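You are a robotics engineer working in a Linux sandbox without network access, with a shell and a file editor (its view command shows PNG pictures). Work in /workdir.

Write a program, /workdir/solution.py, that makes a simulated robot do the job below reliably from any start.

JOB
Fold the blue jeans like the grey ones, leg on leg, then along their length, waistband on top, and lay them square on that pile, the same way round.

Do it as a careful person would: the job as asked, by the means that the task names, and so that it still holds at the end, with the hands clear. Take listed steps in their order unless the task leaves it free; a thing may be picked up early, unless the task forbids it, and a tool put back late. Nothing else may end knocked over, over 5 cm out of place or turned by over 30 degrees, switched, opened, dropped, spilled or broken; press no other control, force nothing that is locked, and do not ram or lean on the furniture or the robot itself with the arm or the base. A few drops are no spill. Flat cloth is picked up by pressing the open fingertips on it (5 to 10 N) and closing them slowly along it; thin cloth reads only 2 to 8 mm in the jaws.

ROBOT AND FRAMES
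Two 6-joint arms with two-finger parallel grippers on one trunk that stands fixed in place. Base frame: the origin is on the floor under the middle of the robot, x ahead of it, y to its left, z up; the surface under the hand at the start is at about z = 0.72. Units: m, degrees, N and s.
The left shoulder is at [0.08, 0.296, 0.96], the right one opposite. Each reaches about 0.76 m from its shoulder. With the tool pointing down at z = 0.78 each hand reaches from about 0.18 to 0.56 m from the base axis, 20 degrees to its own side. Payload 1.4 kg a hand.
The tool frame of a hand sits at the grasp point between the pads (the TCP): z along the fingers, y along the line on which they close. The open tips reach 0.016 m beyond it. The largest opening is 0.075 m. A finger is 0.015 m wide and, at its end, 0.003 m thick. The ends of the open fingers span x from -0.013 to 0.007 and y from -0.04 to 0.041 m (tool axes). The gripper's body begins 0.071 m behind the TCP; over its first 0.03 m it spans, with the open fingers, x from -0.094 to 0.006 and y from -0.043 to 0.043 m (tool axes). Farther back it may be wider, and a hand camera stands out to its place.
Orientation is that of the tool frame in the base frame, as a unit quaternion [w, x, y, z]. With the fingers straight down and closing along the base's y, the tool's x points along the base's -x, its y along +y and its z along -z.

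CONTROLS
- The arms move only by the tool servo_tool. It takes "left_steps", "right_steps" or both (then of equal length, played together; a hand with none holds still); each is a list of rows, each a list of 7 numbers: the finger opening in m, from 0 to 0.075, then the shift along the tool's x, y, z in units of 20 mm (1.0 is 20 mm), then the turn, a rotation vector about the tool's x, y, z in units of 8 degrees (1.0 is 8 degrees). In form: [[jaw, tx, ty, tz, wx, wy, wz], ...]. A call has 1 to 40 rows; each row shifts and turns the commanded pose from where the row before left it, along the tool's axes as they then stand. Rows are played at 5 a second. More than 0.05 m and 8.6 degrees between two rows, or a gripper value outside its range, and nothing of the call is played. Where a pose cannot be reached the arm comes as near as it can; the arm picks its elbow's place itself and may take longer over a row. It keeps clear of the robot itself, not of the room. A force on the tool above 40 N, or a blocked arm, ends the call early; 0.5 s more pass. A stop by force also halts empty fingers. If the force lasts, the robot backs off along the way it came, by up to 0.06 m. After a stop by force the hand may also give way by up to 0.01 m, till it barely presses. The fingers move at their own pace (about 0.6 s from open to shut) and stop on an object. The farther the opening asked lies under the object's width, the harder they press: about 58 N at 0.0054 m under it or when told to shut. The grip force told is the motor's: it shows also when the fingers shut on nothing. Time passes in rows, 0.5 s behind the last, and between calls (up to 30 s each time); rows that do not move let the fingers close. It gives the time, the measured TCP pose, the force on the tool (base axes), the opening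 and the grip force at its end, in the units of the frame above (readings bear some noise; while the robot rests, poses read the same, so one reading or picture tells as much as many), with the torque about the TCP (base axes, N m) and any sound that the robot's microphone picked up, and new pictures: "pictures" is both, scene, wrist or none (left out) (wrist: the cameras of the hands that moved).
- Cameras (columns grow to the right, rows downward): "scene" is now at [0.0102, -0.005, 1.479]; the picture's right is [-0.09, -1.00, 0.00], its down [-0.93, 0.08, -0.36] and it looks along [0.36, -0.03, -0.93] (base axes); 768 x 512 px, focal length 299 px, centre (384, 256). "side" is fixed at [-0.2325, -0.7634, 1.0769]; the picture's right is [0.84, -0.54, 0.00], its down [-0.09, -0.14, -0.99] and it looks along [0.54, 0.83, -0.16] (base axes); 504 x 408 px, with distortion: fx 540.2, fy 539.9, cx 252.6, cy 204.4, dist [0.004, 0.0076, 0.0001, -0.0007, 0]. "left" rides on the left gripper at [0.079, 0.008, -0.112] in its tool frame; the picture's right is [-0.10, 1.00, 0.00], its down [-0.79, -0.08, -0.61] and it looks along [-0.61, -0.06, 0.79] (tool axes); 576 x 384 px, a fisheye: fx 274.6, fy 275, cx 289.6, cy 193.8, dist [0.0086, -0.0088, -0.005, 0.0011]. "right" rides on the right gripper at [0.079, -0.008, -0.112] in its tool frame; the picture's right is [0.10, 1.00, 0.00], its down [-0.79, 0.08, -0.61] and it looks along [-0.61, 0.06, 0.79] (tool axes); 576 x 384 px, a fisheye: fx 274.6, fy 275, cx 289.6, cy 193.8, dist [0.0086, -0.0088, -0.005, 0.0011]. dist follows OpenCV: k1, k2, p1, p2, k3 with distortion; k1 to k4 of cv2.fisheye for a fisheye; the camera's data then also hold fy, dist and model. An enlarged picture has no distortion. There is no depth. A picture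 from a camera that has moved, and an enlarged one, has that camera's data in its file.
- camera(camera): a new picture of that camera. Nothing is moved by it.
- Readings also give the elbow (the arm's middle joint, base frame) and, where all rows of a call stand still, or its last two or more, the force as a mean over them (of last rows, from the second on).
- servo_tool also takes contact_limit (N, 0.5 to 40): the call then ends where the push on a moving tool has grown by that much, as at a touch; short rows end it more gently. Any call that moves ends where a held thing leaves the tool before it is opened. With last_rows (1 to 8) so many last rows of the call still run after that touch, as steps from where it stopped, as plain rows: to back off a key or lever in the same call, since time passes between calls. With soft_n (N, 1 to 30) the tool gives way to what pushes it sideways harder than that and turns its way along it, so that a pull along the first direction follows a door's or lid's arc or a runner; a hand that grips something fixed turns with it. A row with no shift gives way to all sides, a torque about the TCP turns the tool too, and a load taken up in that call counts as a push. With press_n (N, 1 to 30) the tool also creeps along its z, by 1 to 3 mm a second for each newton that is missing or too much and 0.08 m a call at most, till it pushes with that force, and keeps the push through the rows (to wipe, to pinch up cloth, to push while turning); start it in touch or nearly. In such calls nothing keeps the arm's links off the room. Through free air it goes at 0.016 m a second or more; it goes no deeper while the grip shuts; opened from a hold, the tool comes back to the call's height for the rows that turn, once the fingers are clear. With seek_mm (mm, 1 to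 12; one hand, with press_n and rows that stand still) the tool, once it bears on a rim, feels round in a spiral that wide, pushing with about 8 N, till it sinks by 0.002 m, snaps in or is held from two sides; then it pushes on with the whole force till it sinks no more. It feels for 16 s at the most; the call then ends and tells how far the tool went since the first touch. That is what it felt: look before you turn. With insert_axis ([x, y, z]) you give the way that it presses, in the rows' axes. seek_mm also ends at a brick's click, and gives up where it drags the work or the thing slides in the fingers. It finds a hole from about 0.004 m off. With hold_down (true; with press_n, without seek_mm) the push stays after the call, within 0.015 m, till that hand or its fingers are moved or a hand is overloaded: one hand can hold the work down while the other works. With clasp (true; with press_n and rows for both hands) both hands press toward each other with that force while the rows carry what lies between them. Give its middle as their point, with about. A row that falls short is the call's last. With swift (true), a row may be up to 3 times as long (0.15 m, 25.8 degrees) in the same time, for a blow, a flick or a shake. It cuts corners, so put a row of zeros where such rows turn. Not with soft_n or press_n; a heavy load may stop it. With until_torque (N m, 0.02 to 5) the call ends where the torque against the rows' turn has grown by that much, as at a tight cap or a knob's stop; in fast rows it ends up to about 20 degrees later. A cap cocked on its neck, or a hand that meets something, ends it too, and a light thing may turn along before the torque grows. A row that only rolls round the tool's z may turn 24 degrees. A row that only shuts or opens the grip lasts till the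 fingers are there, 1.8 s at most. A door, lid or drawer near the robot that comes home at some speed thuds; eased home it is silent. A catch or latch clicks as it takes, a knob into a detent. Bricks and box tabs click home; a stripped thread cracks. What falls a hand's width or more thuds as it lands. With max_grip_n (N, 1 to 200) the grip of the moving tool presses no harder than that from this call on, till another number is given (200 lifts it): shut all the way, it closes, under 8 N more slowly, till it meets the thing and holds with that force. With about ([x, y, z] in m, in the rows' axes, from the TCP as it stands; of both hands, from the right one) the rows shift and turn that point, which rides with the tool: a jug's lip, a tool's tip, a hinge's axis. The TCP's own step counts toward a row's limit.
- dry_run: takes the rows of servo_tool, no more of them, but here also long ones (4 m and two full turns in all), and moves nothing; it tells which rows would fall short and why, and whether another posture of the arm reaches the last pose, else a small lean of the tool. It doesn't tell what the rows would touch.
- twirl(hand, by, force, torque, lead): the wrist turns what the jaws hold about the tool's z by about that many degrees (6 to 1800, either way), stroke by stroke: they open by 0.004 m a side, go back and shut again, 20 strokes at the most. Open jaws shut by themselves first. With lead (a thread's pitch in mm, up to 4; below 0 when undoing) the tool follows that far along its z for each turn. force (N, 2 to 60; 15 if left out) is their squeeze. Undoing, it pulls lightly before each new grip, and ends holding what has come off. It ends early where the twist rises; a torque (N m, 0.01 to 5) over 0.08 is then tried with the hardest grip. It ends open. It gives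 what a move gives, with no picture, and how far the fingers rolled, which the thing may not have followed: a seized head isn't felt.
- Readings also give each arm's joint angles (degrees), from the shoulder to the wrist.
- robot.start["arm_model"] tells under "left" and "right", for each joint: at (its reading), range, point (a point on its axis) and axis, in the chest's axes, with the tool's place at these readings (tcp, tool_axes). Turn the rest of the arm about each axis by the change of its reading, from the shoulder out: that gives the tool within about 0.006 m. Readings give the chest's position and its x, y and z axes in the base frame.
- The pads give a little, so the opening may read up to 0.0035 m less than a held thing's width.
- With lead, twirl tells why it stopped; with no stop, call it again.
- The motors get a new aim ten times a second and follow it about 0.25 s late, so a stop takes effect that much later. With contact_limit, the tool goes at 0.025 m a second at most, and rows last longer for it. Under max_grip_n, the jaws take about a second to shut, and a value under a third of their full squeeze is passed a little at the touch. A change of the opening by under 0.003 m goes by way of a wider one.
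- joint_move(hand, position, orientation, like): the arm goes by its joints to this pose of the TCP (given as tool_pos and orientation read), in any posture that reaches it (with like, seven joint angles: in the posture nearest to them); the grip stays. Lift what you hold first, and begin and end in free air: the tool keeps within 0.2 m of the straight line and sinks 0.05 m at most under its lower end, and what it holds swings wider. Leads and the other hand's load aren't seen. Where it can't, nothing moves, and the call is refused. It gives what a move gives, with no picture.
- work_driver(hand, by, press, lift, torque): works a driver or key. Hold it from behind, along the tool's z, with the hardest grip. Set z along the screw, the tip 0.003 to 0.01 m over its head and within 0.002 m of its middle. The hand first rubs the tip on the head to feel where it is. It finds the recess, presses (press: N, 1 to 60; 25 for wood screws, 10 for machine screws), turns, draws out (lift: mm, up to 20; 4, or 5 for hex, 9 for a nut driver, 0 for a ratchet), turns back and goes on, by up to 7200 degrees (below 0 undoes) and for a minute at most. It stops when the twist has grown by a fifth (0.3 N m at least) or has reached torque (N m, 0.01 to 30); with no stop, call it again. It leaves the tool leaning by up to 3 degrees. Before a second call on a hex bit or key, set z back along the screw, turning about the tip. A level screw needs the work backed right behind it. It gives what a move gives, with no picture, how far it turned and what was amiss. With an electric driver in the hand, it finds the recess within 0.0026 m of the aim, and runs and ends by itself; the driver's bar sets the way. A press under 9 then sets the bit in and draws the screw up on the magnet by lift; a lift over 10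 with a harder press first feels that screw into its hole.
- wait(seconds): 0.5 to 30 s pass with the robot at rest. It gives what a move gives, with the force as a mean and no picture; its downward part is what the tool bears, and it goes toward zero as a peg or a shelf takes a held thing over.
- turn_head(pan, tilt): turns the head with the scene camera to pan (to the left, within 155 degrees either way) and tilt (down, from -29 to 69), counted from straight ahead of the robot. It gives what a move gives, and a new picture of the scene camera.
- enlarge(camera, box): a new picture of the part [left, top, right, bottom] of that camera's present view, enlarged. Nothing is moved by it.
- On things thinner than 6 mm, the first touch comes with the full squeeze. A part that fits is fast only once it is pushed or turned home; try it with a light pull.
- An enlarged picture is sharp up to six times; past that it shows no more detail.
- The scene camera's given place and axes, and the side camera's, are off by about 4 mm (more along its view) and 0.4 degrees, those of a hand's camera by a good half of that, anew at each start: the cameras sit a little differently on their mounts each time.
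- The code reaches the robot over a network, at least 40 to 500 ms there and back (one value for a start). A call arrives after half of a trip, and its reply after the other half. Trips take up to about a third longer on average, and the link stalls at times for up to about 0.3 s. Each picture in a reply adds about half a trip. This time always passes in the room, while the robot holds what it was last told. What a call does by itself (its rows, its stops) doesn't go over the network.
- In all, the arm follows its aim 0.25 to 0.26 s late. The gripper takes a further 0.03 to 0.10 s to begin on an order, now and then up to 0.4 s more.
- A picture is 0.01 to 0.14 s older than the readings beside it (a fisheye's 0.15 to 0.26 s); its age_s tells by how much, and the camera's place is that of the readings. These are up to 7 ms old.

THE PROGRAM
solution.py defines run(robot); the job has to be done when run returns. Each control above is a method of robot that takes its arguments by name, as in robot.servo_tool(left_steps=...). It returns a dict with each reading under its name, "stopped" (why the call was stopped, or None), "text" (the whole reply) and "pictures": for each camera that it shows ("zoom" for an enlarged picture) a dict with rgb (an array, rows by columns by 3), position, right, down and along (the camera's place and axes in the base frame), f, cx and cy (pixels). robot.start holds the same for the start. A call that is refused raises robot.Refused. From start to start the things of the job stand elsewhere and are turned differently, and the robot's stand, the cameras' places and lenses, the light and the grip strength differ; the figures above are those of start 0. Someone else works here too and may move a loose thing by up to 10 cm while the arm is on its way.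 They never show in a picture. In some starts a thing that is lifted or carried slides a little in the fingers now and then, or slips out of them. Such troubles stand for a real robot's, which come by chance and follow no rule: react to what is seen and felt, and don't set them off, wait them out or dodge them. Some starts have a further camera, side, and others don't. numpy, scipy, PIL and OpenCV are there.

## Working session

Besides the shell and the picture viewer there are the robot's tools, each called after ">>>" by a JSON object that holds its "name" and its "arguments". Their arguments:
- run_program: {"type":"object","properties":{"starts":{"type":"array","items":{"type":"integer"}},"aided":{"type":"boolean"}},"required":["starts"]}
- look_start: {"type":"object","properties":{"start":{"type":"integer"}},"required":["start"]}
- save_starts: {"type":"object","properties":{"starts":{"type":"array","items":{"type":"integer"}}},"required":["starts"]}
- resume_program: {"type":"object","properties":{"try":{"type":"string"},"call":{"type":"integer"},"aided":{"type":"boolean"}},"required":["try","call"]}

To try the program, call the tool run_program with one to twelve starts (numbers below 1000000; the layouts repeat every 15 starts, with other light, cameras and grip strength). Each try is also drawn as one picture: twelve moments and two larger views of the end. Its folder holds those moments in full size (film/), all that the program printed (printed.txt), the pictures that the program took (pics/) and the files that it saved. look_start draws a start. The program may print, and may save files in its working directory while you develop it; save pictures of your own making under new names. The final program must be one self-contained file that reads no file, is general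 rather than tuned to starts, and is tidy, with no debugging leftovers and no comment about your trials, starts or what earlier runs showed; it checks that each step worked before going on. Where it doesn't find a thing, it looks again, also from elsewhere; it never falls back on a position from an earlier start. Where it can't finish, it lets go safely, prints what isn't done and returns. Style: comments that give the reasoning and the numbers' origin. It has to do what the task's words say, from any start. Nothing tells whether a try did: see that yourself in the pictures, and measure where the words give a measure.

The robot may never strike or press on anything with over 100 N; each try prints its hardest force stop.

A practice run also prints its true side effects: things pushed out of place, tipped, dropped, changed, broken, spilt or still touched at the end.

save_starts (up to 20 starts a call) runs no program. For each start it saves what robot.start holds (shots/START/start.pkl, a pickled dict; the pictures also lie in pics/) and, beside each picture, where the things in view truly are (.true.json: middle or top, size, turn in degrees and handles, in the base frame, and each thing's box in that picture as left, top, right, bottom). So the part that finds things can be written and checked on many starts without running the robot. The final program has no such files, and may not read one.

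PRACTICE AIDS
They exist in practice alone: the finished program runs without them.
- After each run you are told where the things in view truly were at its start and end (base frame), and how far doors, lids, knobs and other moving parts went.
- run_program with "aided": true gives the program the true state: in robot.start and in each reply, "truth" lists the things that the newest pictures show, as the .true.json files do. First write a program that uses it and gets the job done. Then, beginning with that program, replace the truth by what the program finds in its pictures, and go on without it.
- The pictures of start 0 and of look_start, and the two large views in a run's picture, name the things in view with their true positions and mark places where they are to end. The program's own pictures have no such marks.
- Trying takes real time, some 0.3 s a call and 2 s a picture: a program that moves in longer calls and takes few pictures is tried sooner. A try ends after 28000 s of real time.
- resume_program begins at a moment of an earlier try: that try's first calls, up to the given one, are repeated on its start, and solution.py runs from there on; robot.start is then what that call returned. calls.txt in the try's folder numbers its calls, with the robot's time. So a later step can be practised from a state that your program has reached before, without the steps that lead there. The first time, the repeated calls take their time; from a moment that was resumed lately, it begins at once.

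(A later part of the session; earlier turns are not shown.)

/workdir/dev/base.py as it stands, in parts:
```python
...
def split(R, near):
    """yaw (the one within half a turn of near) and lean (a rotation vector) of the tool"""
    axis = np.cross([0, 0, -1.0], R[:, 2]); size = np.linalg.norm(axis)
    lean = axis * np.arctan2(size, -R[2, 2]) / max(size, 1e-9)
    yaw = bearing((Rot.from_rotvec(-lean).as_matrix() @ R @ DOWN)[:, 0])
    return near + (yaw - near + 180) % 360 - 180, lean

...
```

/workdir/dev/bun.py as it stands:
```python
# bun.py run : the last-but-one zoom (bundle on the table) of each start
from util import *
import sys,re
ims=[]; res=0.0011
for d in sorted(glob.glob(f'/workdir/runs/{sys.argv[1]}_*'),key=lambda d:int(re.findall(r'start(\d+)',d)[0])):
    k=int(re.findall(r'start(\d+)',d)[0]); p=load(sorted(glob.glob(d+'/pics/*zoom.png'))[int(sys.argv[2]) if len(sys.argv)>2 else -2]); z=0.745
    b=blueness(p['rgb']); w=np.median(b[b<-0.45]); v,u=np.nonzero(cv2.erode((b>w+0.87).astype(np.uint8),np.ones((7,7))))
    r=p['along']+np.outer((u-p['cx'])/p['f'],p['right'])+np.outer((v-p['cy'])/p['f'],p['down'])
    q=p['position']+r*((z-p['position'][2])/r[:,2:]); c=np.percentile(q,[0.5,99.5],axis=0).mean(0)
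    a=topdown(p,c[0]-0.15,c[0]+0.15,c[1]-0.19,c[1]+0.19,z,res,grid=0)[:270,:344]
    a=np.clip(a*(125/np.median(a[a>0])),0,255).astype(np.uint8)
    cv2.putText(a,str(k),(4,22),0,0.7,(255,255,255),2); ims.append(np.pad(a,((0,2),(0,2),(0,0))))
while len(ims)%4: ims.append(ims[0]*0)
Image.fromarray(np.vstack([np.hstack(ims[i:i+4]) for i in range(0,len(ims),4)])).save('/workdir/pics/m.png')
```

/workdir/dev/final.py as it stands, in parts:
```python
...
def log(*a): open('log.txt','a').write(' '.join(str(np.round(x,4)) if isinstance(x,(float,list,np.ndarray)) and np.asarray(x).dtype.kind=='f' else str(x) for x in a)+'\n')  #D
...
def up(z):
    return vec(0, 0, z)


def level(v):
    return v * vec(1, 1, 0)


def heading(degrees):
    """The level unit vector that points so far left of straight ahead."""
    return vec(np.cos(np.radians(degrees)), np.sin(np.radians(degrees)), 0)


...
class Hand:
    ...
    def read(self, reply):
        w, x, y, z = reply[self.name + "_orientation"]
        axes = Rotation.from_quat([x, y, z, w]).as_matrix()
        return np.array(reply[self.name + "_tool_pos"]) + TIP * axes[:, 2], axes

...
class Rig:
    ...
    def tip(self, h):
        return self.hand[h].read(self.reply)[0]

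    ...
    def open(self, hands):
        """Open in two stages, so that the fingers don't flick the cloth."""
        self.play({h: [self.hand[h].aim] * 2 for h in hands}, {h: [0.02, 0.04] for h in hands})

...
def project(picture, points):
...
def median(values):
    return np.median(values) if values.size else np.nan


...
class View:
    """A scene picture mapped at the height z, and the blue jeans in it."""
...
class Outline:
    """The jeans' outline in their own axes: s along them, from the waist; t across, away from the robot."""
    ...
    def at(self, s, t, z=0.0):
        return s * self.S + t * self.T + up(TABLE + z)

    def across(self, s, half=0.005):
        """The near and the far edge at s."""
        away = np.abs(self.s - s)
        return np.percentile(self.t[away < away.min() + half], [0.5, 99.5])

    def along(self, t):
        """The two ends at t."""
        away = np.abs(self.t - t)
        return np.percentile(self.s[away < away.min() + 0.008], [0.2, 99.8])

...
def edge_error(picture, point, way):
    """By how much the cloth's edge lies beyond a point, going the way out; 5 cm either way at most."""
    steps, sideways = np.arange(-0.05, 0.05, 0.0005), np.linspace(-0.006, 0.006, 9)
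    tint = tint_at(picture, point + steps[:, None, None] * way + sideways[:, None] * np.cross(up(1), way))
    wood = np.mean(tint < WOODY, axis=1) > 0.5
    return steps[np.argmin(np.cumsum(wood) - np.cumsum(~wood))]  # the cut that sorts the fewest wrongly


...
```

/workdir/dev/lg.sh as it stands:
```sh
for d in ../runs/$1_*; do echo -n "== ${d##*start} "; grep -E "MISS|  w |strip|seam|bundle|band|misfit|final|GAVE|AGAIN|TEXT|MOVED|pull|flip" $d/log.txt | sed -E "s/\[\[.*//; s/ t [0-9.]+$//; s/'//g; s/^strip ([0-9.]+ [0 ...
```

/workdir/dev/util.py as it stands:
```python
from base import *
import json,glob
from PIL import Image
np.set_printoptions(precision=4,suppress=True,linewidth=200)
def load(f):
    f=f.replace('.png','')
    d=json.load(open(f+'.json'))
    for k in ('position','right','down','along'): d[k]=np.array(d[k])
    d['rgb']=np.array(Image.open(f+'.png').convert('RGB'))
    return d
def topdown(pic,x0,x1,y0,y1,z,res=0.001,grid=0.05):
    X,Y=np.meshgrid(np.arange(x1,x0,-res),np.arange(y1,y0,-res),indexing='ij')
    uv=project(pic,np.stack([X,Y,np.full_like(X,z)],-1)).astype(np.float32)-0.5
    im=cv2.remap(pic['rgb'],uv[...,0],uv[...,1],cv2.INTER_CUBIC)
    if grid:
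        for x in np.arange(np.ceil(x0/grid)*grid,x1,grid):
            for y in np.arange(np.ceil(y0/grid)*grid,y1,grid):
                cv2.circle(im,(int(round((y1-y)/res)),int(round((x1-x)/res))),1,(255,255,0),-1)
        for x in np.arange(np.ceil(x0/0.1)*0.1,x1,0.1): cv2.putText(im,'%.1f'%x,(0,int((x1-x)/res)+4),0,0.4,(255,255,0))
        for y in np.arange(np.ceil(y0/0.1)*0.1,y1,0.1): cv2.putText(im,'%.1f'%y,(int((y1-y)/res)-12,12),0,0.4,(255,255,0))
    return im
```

```bash
cd /workdir/dev; sed -i 's/|pull|flip"/|pull|flip|short|room|corner"/' lg.sh; bash lg.sh 042 | sed -E 's/ corner [0-9.]+: [0-9]+:[0-9];//g; s/ inside[^;]*//'; python3 fin.py 042; cp ../pics/m.png ../pics/m1.png; python3 bun.py 042;  cp ../pics/m.png ../pics/m2.png
```

```text
== 255  w [L, R] [0.006 0.0046];strip 0.7242 0.1137; 20:2; 64:0; 6:15; w [L] [0.0051]; room 0.082; w [R] [0.0055]; pull 0.050 ; short 0.0305;bundle 0.2705 0.0517 0.2026 -97.2659; band [0.013 0.1078 0.0643]; w [R] [0.0128]; flip 180; misfit [ 0.0074 -0.0017] 6.9303;final [0.0068 0.] 8.0325; band [0.1266 0.102 0.096 ];
== 256  w [L, R] [0.0001 0.0056]; MISS [L]; w [L] [0.0043];strip 0.7116 0.1105; 2:2; 31:0; 11:127; w [L] [0.0062]; room 0.078; room 0.097; w [R] [0.0039]; pull 0.100 ; short 0.0150;bundle 0.2791 0.0496 0.1885 -91.1183; band [0.0272 0.0882 0.11 ]; w [R] [0.014]; flip 180; misfit [0.0212 0.0143] 5.4965; misfit [0.0087 0.0043] 1.4094;final [-0.0148 -0.0016] 2.5147; band [0.1066 0.0857 0.1007];
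== 257  w [L, R] [0.0034 0.0032];strip 0.717 0.1088; 6:27; 7:42; 16:139; w [L] [0.0057]; room 0.079; room 0.097; w [R] [0.0055]; pull 0.300 ; short 0.0370;bundle 0.2844 0.0495 0.1876 -98.5672; band [0.0705 0.0678 0.063 ]; w [R] [0.0127]; flip 180; misfit [0.0055 0.0064] -10.0388; misfit [0.003 0.0068] 0.7562;final [0.0106 0.0049] -1.5337; band [0.1098 0.0907 0.1104];
== 258  w [L, R] [0.0059 0.0032];strip 0.7209 0.1121; 19:57; 19:88; 19:134; w [L] [0.0057]; room 0.096; w [R] [0.0062]; pull 0.000 ; short 0.0495;bundle 0.2783 0.0513 0.1973 -101.2797; band [0.0246 0.0526 0.0572]; w [R] [0.0136]; flip 0; misfit [-0.0171 0.0124] -8.6835; misfit [-0.0012 0.0019] -5.685;final [0.001 0.0015] -7.0481; band [0.0216 0.0825 0.1026];
== 259  w [L, R] [0.0048 0.0044];strip 0.7183 0.1051; 90:81; 113:97; 66:99;strip 0.7155 0.1105; 42:1; 117:1; 2:8; w [L] [0.0048]; room 0.067; room 0.101; w [R] [0.0052]; pull 0.000 ; short 0.0275;bundle 0.2661 0.0473 0.1855 -95.7132; band [0.0688 0.0279 0.0813]; w [R] [0.0125]; flip 0; misfit [-0.005 0.0139] 4.5801;final [-0.0046 0.0148] 2.5346; band [0.1266 0.105 0.0721];
== 260  w [L, R] [0.0065 0.0019]; MISS [R]; w [R] [0.0038];strip 0.7208 0.1104; 102:53; 120:48; 66:17;strip 0.7206 0.1095; 26:49; 21:46; 7:56; w [L] [0.004]; room 0.057; room 0.099; w [R] [0.0041]; pull 0.000 ; short 0.0495;bundle 0.2754 0.0503 0.1979 -102.1301; band [0.0551 0.088 0.1035]; w [R] [0.011]; flip 0; misfit [-0.0398 0.0348] -12.7634; misfit [-0.022 0.0043] -11.0278; misfit [-0.0095 -0.0061] -11.2226;final [ 0.0007 -0.0045] -5.4984; band [0. 0.0048 0.0035];GAVE UP their waistband is not to be seen on top, over the grey one;
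== 261  w [L, R] [0.0056 0.0052];strip 0.7199 0.1122; 28:50; 27:79; 28:125; w [L] [0.0047]; room 0.088; w [R] [0.0039]; pull 0.150 ; short 0.0375;bundle 0.276 0.0501 0.1959 -95.0235; band [0.0287 0.0194 0.0703]; w [R] [0.0169]; flip 180; misfit [-0.0067 -0.0131] -8.6612; misfit [0.0001 0.0005] -4.4053;final [-0.0016 -0.0005] -4.4749; band [0.0028 0.078 0.0938];
== 262  w [L, R] [0. 0.005]; MISS [L]; w [L] [0.0042];strip 0.7211 0.1144; 2:6; 22:1; 7:70; w [L] [0.0044]; room 0.080; w [R] [0.0043]; pull 0.000 ; short 0.0150;bundle 0.2719 0.0485 0.1919 -91.7781; band [0.0813 0.0753 0.0225]; w [R] [0.0137]; flip 0; misfit [-0.0024 0.0041] 0.5814;final [-0.002 0.0036] -0.3211; band [0.0955 0.0745 0.0992];
== 263  w [L, R] [0.0043 0.002 ]; MISS [R]; w [R] [0.002]; MISS [R]; w [R] [0.0045];strip 0.7154 0.105; 98:64; 122:68; 72:24;strip 0.7168 0.1055; 63:64; 88:66; 65:67;strip 0.7117 0.108; 3:0; 5:14; 5:39; w [L] [0.0061]; room 0.054; room 0.093; w [R] [0.0056]; pull 0.000 ; short 0.0415;bundle 0.2692 0.0501 0.198 -94.2155; band [0.045 0.038 0.0886]; w [R] [0.0168]; flip 0; misfit [-0.0097 0.0106] 4.0391;final [-0.0031 0.0083] 3.3666; band [0.0946 0.0792 0.1016];
== 264  w [L, R] [0.0002 0.0033]; MISS [L]; w [L] [0.0055];strip 0.7108 0.1017; 79:83; 85:92; 9:71;strip 0.7064 0.1128; 2:2; 120:2; 3:25; w [L] [0.0067]; room 0.095; w [R] [0.0054]; pull 0.150 ; short 0.0110;bundle 0.2763 0.0494 0.1975 -91.379; band [0.1103 0.0513 0.0985]; w [R] [0.0159]; flip 180; misfit [-0.0016 0.0151] 0.449;final [-0.0043 0.0156] -0.5382; band [0.155 0.0826 0.11 ];
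== 265  w [L, R] [0.0039 0.0055];strip 0.7185 0.1156; 42:69; 32:83; 19:129; w [L] [0.006]; room 0.064; room 0.101; w [R] [0.0062]; pull 0.000 ; short 0.0460;bundle 0.2819 0.0519 0.2019 -94.8279; band [0.0546 0.0794 0.0856]; w [R] [0.0132]; flip 0; misfit [-0.0266 0.0171] -1.5061; misfit [0.0026 0.0023] -1.9414;final [0.0055 0.0009] -2.6802; band [0.0729 0.0835 0.0764];
== 266  w [L, R] [0.0022 0.0051]; MISS [L]; w [L] [0.0035];strip 0.7135 0.1073; 17:61; 10:60; 7:78; w [L] [0.0062]; room 0.022; room 0.093; w [R] [0.0042]; pull 0.000 ; short 0.0355;bundle 0.2703 0.0504 0.2037 -97.2403; band [0.0401 0.0683 0.0509]; w [R] [0.017]; flip 0; misfit [0.0022 0.0032] 7.4346;final [0.004 0.0042] 5.51; band [0.092 0.0937 0.0721];
```

View /workdir/pics/m1.png

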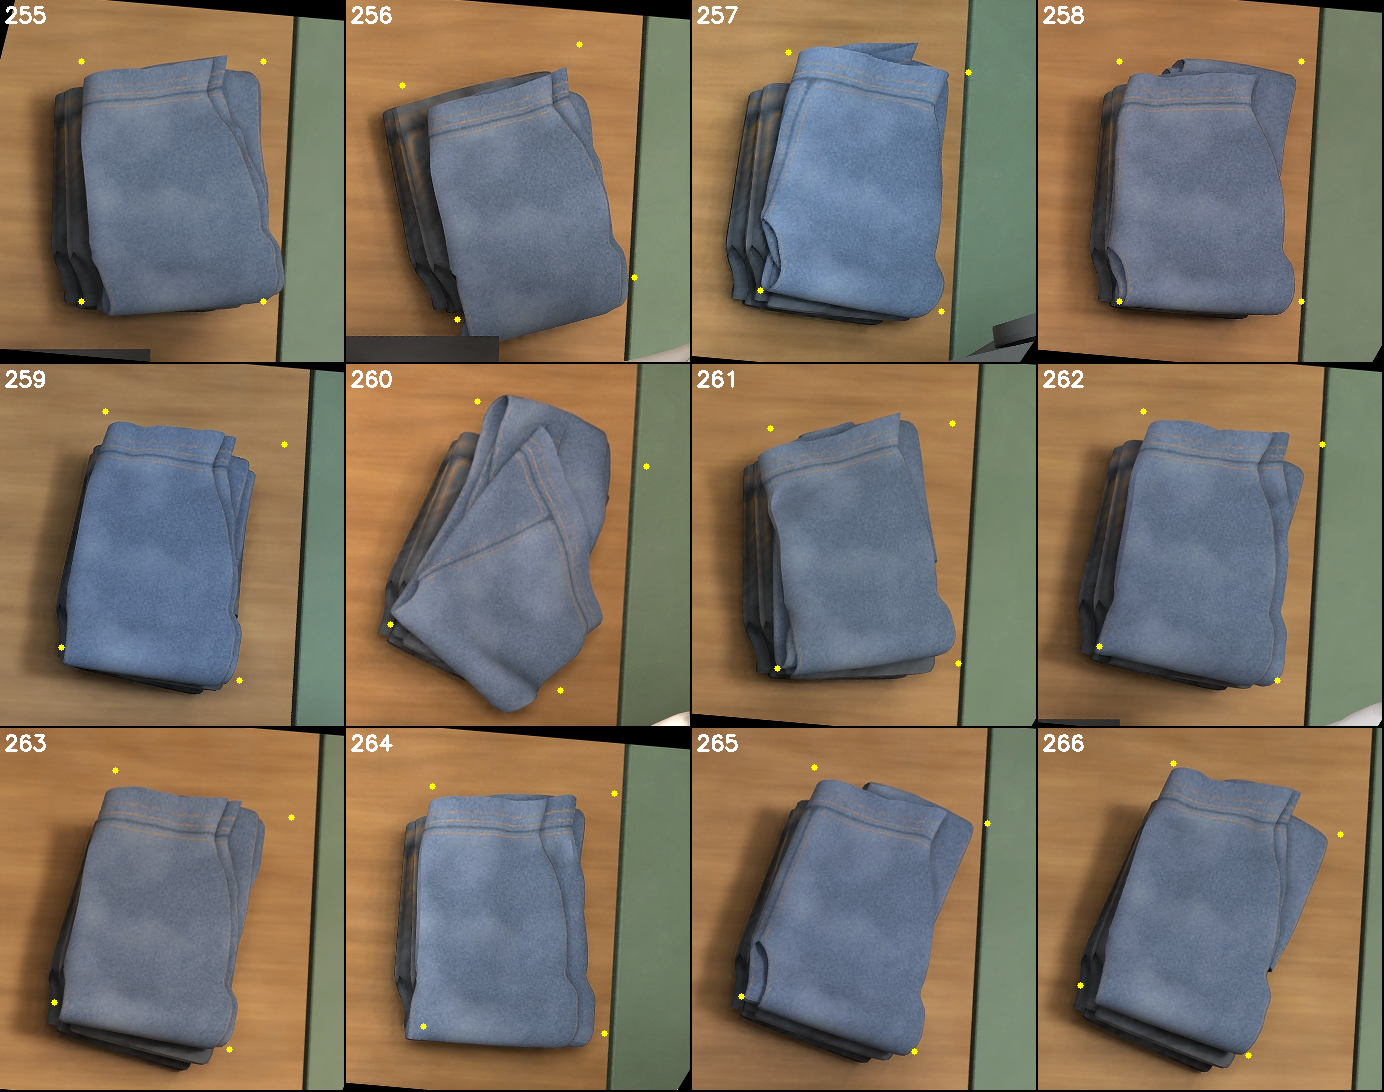

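View /workdir/pics/m2.png

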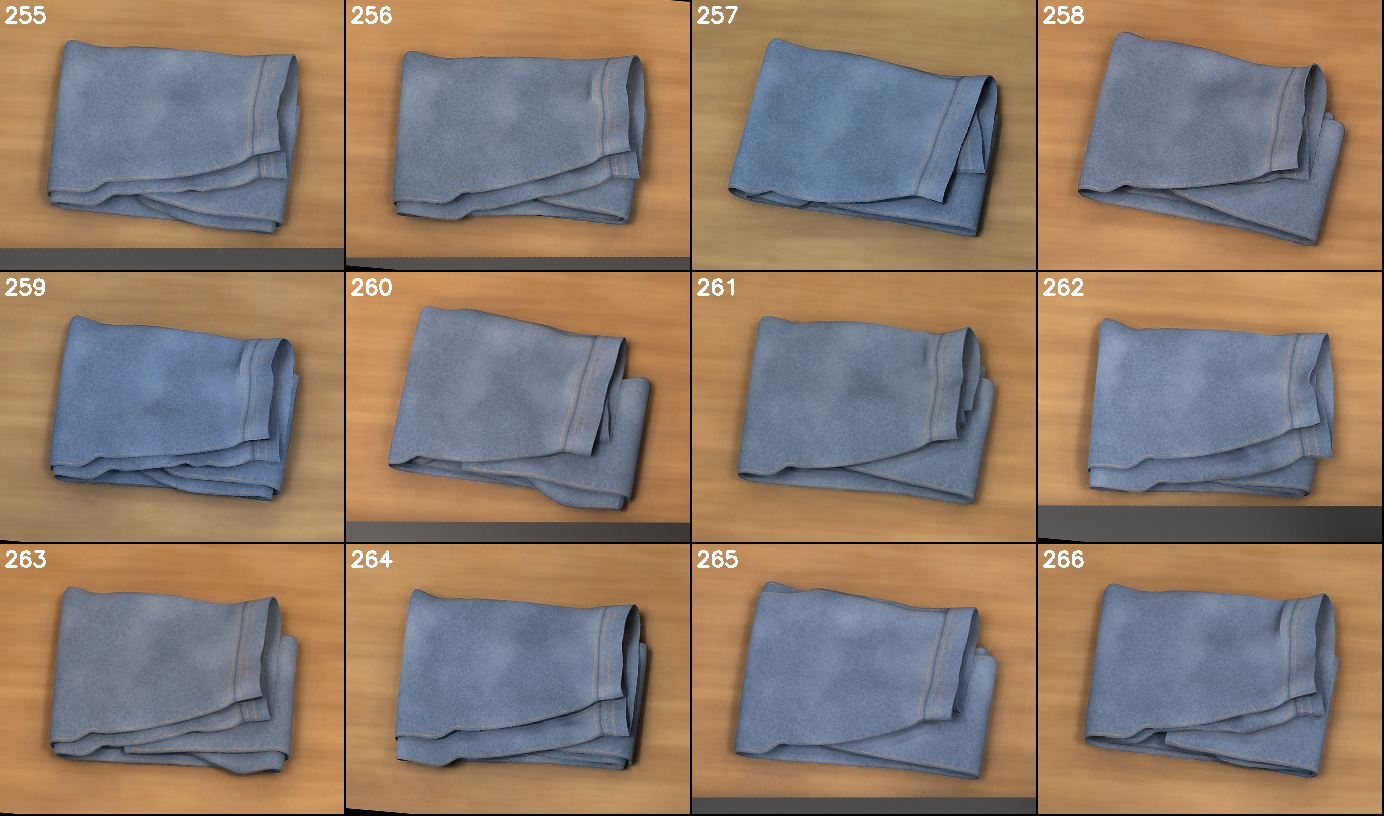

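```bash
cd /workdir/dev; cat > land.py <<'E'
import re,glob,sys,json,numpy as np,cv2
from util import load,Image
import final as F
from scipy.spatial.transform import Rotation
C=np.array([[-0.10,1,0],[-0.79,-0.08,-0.61],[-0.61,-0.06,0.79]]); C=Rotation.from_matrix(C.T).as_matrix(); P=np.array([0.079,0.008,-0.112])
ims=[]
for d in sorted(glob.glob(f'../runs/{sys.argv[1]}_*')):
    l=[l for l in open(d+'/log.txt') if 'short ' in l and 'inside' in l][-1]; v=[float(x) for x in re.findall(r'-?\d+\.\d*',l)]
    f=sorted(glob.glob(d+'/pics/*_left.png'))[-1]; p=load(f); n=int(f.split('/')[-1][:3])
    R=np.array([p['right'],p['down'],p['along']]).T@C.T; tip=p['position']-R@P+0.016*R[:,2]
    S=sorted(glob.glob(d+'/pics/*_scene.png')); b=[s for s in S if int(s.split('/')[-1][:3])<n][-1]; a=[s for s in S if int(s.split('/')[-1][:3])>n][0]
    o=[F.Outline(F.View(load(s)).blue,-95) for s in (b,a)]
    e=[x.along(np.percentile(x.across(x.end-0.04),0)+0.045)[1] for x in o]
    print(d[-3:],'short',v[0],'tip',np.round(tip,3),'lean %.0f'%np.degrees(np.arccos(-R[2,2])),'tip s %.3f'%(tip@o[0].S),'fold before %.3f after %.3f'%tuple(e),'start %.3f'%o[1].start)
    im=p['rgb'].copy(); fold=np.array(v[2:5])
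    for k in np.arange(-0.05,0.051,0.01):
        u=F.project(p,fold+o[0].S*k); cv2.circle(im,(int(u[0]),int(u[1])),2 if abs(k)>1e-6 else 4,(255,255,0),-1)
    cv2.putText(im,'%s %.3f'%(d[-3:],v[0]),(4,22),0,0.7,(255,255,255),2); ims.append(cv2.resize(im,None,fx=0.75,fy=0.75))
while len(ims)%4: ims.append(ims[0]*0)
Image.fromarray(np.vstack([np.hstack(ims[i:i+4]) for i in range(0,len(ims),4)])).save('/workdir/pics/m.png')
E
python3 land.py 042
```

```text
255 short 0.0305 tip [ 0.335 -0.059  0.747] lean 6 tip s 0.029 fold before 0.065 after 0.077 start -0.191
256 short 0.015 tip [ 0.352 -0.008  0.753] lean 6 tip s -0.023 fold before 0.016 after 0.022 start -0.250
257 short 0.037 tip [0.441 0.02  0.749] lean 4 tip s -0.059 fold before -0.023 after -0.004 start -0.289
258 short 0.0495 tip [ 0.405 -0.096  0.748] lean 22 tip s 0.060 fold before 0.101 after 0.125 start -0.151
259 short 0.0275 tip [0.369 0.047 0.752] lean 6 tip s -0.079 fold before -0.044 after -0.032 start -0.295
260 short 0.0495 tip [ 0.325 -0.104  0.752] lean 4 tip s 0.076 fold before 0.109 after 0.120 start -0.155
261 short 0.0375 tip [0.416 0.016 0.753] lean 4 tip s -0.052 fold before -0.012 after 0.008 start -0.262
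262 short 0.015 tip [ 0.322 -0.16   0.749] lean 15 tip s 0.132 fold before 0.172 after 0.205 start -0.064
263 short 0.0415 tip [0.444 0.002 0.75 ] lean 10 tip s -0.041 fold before -0.002 after 0.022 start -0.249
264 short 0.011 tip [0.37  0.009 0.749] lean 6 tip s -0.041 fold before -0.006 after -0.003 start -0.272
265 short 0.046 tip [ 0.336 -0.061  0.748] lean 6 tip s 0.031 fold before 0.067 after 0.077 start -0.201
266 short 0.0355 tip [ 0.428 -0.032  0.75 ] lean 11 tip s -0.005 fold before 0.034 after 0.062 start -0.206
```

View /workdir/pics/m.png

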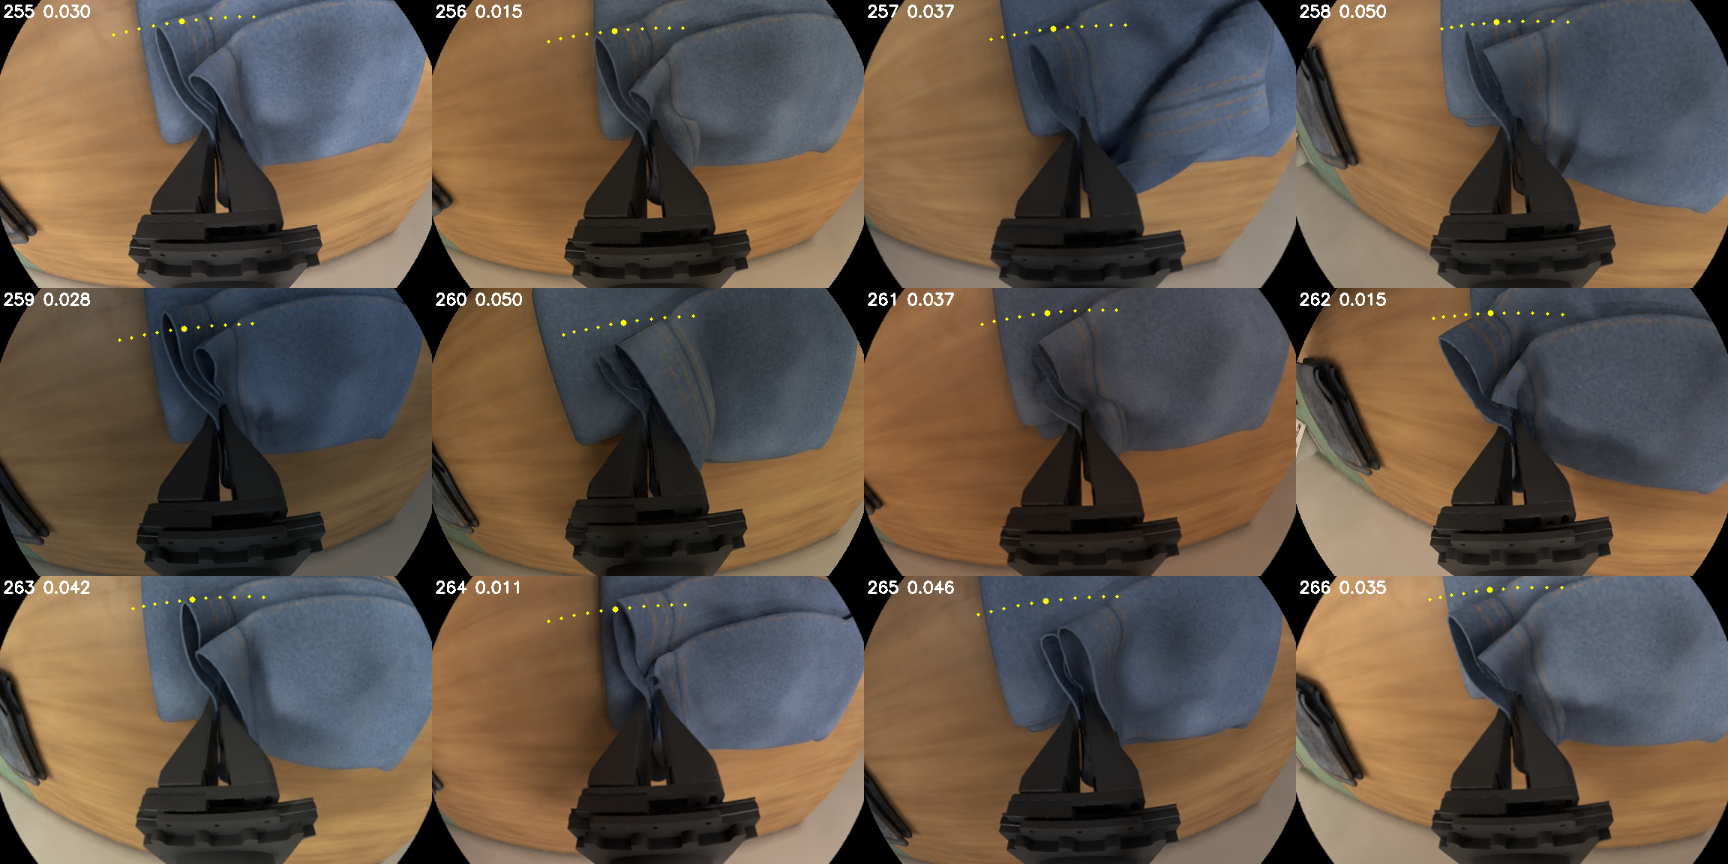

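```bash
cd /workdir/dev; cat > wst.py <<'E'
import re,glob,sys,json,numpy as np,cv2
from util import load,Image
ims=[]
for d in sorted(glob.glob(f'../runs/{sys.argv[1]}_*')):
    L=open(d+'/log.txt').read().split('\n'); i=[n for n,l in enumerate(L) if l.startswith('pile')][1]; j=[n for n,l in enumerate(L) if 'room' in l][0]
    print(d[-3:],' '.join(x.strip() for x in L[i+1:j]))
    f=sorted(glob.glob(d+'/pics/*_left.png'))[-int(sys.argv[2]) if len(sys.argv)>2 else -2]; im=load(f)['rgb'].copy()[20:300,100:530].copy()
    cv2.putText(im,'%s %s'%(d[-3:],re.findall(r'\[(0\.\d+)\]',L[j-1] if ' w ' in L[j-1] else L[j-2])),(4,22),0,0.7,(255,255,255),2); ims.append(im)
while len(ims)%4: ims.append(ims[0]*0)
Image.fromarray(np.vstack([np.hstack(ims[i:i+4]) for i in range(0,len(ims),4)])).save('/workdir/pics/m.png')
E
python3 wst.py 042
```

```text
255 settle l [-0.001] F [1.2 1.9 5.3] trim 0.0 high -0.0047 w ['left'] [0.0051] t 52.1
256 settle l [-0.0055] F [-1.7 -0.1  7.2] trim 0.0 high -0.0027 settle l [-0.0015] F [-0.3  0.7  7. ] trim 0.0 high -0.0029 w ['left'] [0.0062] t 71.8
257 settle l [-0.005] F [1.3 0.6 7. ] trim 0.0 high -0.0029 w ['left'] [0.0057] t 65.7
258 settle l [-0.0025] F [0.9 0.8 5.3] trim 0.0 high -0.0060 w ['left'] [0.0057] t 64.3
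259 settle l [-0.001] F [3.2 2.6 7.3] trim 0.0 high -0.0033 w ['left'] [0.0048] t 70.5
260 settle l [-0.012] F [-1.4  1.1  6.4] trim 0.0 high -0.0060 settle l [-0.003] F [1.  2.3 6. ] trim 0.0 high -0.0057 w ['left'] [0.004] t 96.1
261 settle l [-0.011] F [-1.9  0.3  6.7] trim 0.0 high -0.0028 settle l [-0.0025] F [1.5 2.3 7.8] trim 0.0 high -0.0028 w ['left'] [0.0047] t 56.0
262 settle l [-0.0125] F [0.  1.2 6.7] trim 0.0 high -0.0024 settle l [-0.002] F [-1.   1.6  6.9] trim 0.0 high -0.0024 w ['left'] [0.0044] t 69.7
263 settle l [0.0005] F [1.5 0.4 6.2] trim 0.0 high -0.0078 w ['left'] [0.0061] t 117.7
264 settle l [-0.005] F [-0.5  0.3  7.3] trim 0.0 high -0.0027 w ['left'] [0.0067] t 84.7
265 settle l [-0.0005] F [0.1 1.  6.7] trim 0.0 high -0.0043 w ['left'] [0.006] t 59.5
266 settle l [-0.0025] F [-2.1 -0.2  7.1] trim 0.0 high -0.0025 w ['left'] [0.0062] t 65.4
```

View /workdir/pics/m.png

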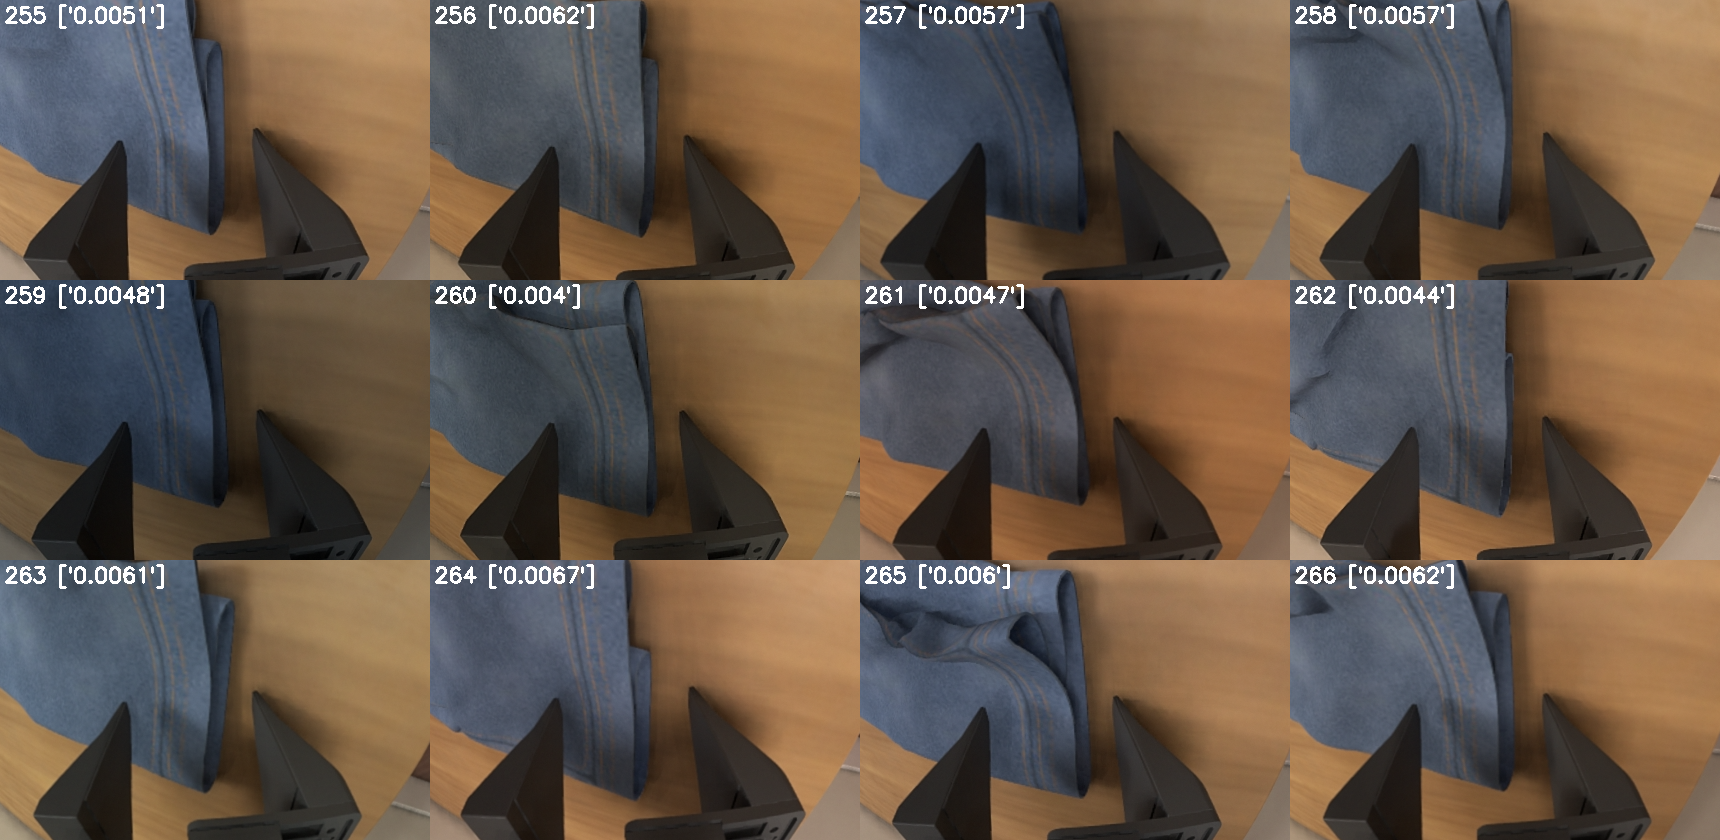

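```bash
cd /workdir/dev; cat > held.py <<'E'
import re,glob,sys,json,numpy as np,cv2
from util import load,Image,topdown
import final as F
ims=[]
for k in sys.argv[2:]:
    d=glob.glob(f'../runs/{sys.argv[1]}_start{k}')[0]
    Lf=sorted(glob.glob(d+'/pics/*_left.png')); n0,n1=[int(f.split('/')[-1][:3]) for f in Lf[-2:]]
    for s in sorted(glob.glob(d+'/pics/*_scene.png')):
        n=int(s.split('/')[-1][:3])
        if n0<n<n1:
            p=load(s); o=F.Outline(F.View(p).blue,-95); c=o.at(o.start+0.03,o.across(o.start+0.05).mean())
            a=topdown(p,c[0]-0.13,c[0]+0.13,c[1]-0.14,c[1]+0.14,0.73,0.001,grid=0)[:258,:278].copy()
            a=np.clip(a*(115/np.median(a[a>0])),0,255).astype(np.uint8)
            cv2.putText(a,'%s %d'%(k,n),(170,22),0,0.6,(255,255,255),2); ims.append(np.pad(a,((0,2),(0,2),(0,0))))
while len(ims)%6: ims.append(ims[0]*0)
Image.fromarray(np.vstack([np.hstack(ims[i:i+6]) for i in range(0,len(ims),6)])).save('/workdir/pics/m.png')
E
python3 held.py 042 257 260 256 261 258 262 264
```

```text
(no output)
```

View /workdir/pics/m.png

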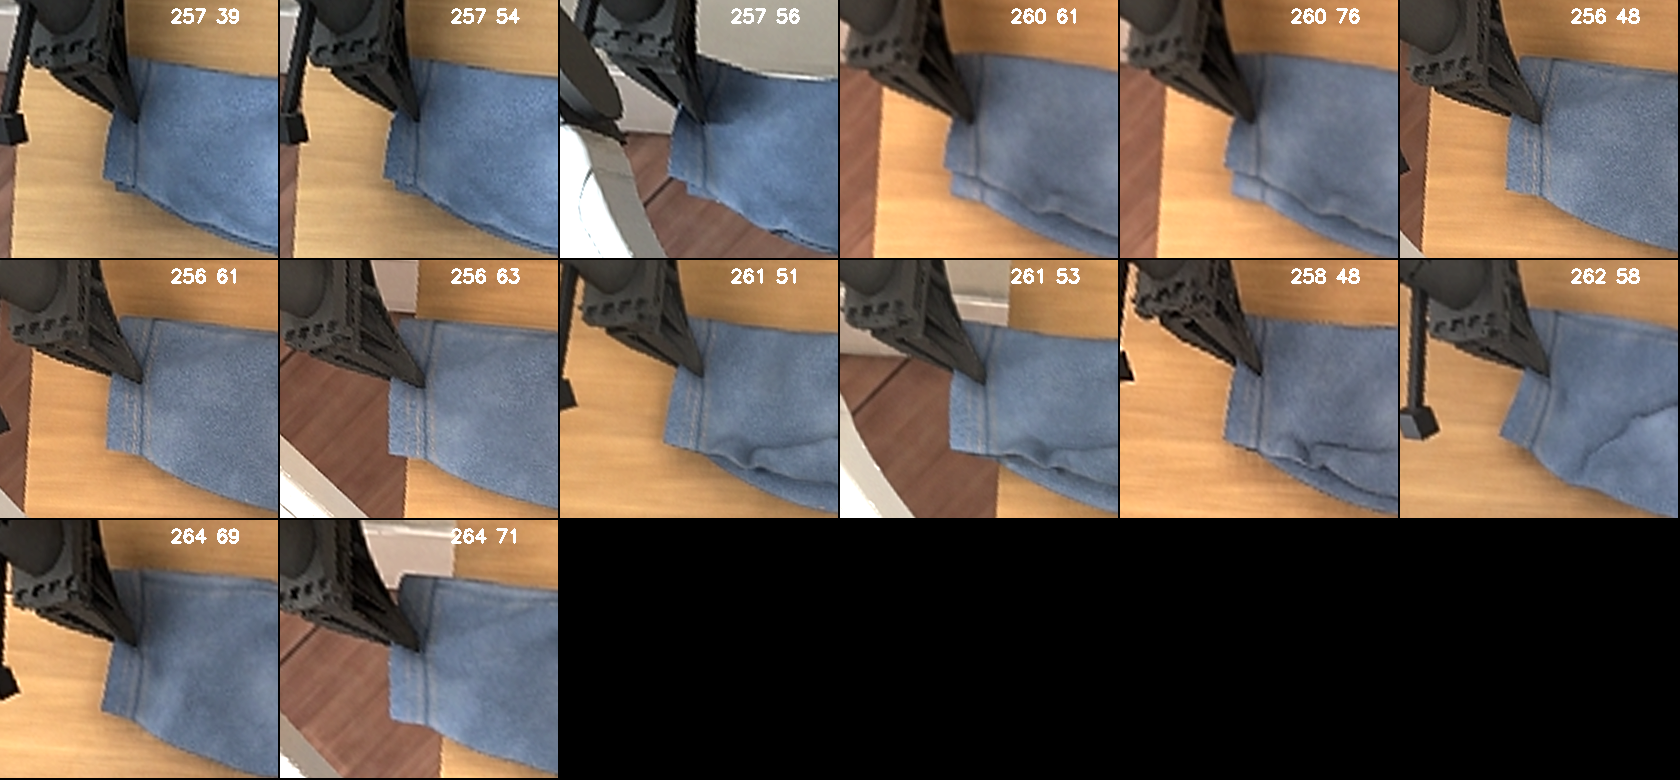

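```bash
cd /workdir/dev; cat > land2.py <<'E'
import re,glob,sys,json,numpy as np,cv2
from util import load,Image
import final as F
from scipy.spatial.transform import Rotation
C=np.array([[-0.10,1,0],[-0.79,-0.08,-0.61],[-0.61,-0.06,0.79]]); C=Rotation.from_matrix(C.T).as_matrix(); P=np.array([0.079,0.008,-0.112])
top={255:-15,256:-12,257:-25,258:-42,259:-20,260:-48,261:-33,262:15,263:-33,264:-22,265:-40,266:-18}
for d in sorted(glob.glob(f'../runs/{sys.argv[1]}_*'),key=lambda d:top[int(d[-3:])]):
    f=sorted(glob.glob(d+'/pics/*_left.png'))[-1]; p=load(f)
    R=np.array([p['right'],p['down'],p['along']]).T@C.T; tip=p['position']-R@P+0.016*R[:,2]
    S,T=F.heading(-94),F.heading(-4)
    print(d[-3:],top[int(d[-3:])],[round(1000*(0.035+F.edge_error(p,F.level(tip+S*0.035-T*t)+F.up(0.73),S))) for t in (-0.01,0,0.01,0.02,0.03,0.045)])
E
python3 land2.py 042
```

```text
260 -48 [82, 81, 81, 81, 81, 80]
258 -42 [74, 75, 74, 73, 71, 68]
265 -40 [62, 62, 62, 62, 62, 62]
261 -33 [54, 54, 55, 55, 55, 55]
263 -33 [63, 62, 61, 60, 60, 58]
257 -25 [51, 51, 51, 51, 51, 51]
264 -22 [34, 33, 32, 32, 31, 30]
259 -20 [44, 44, 44, 44, 44, 44]
266 -18 [44, 47, 47, 48, 48, 50]
255 -15 [47, 47, 47, 47, 46, 46]
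256 -12 [39, 39, 38, 38, 37, 35]
262 15 [41, 47, 51, 56, 60, 64]
```

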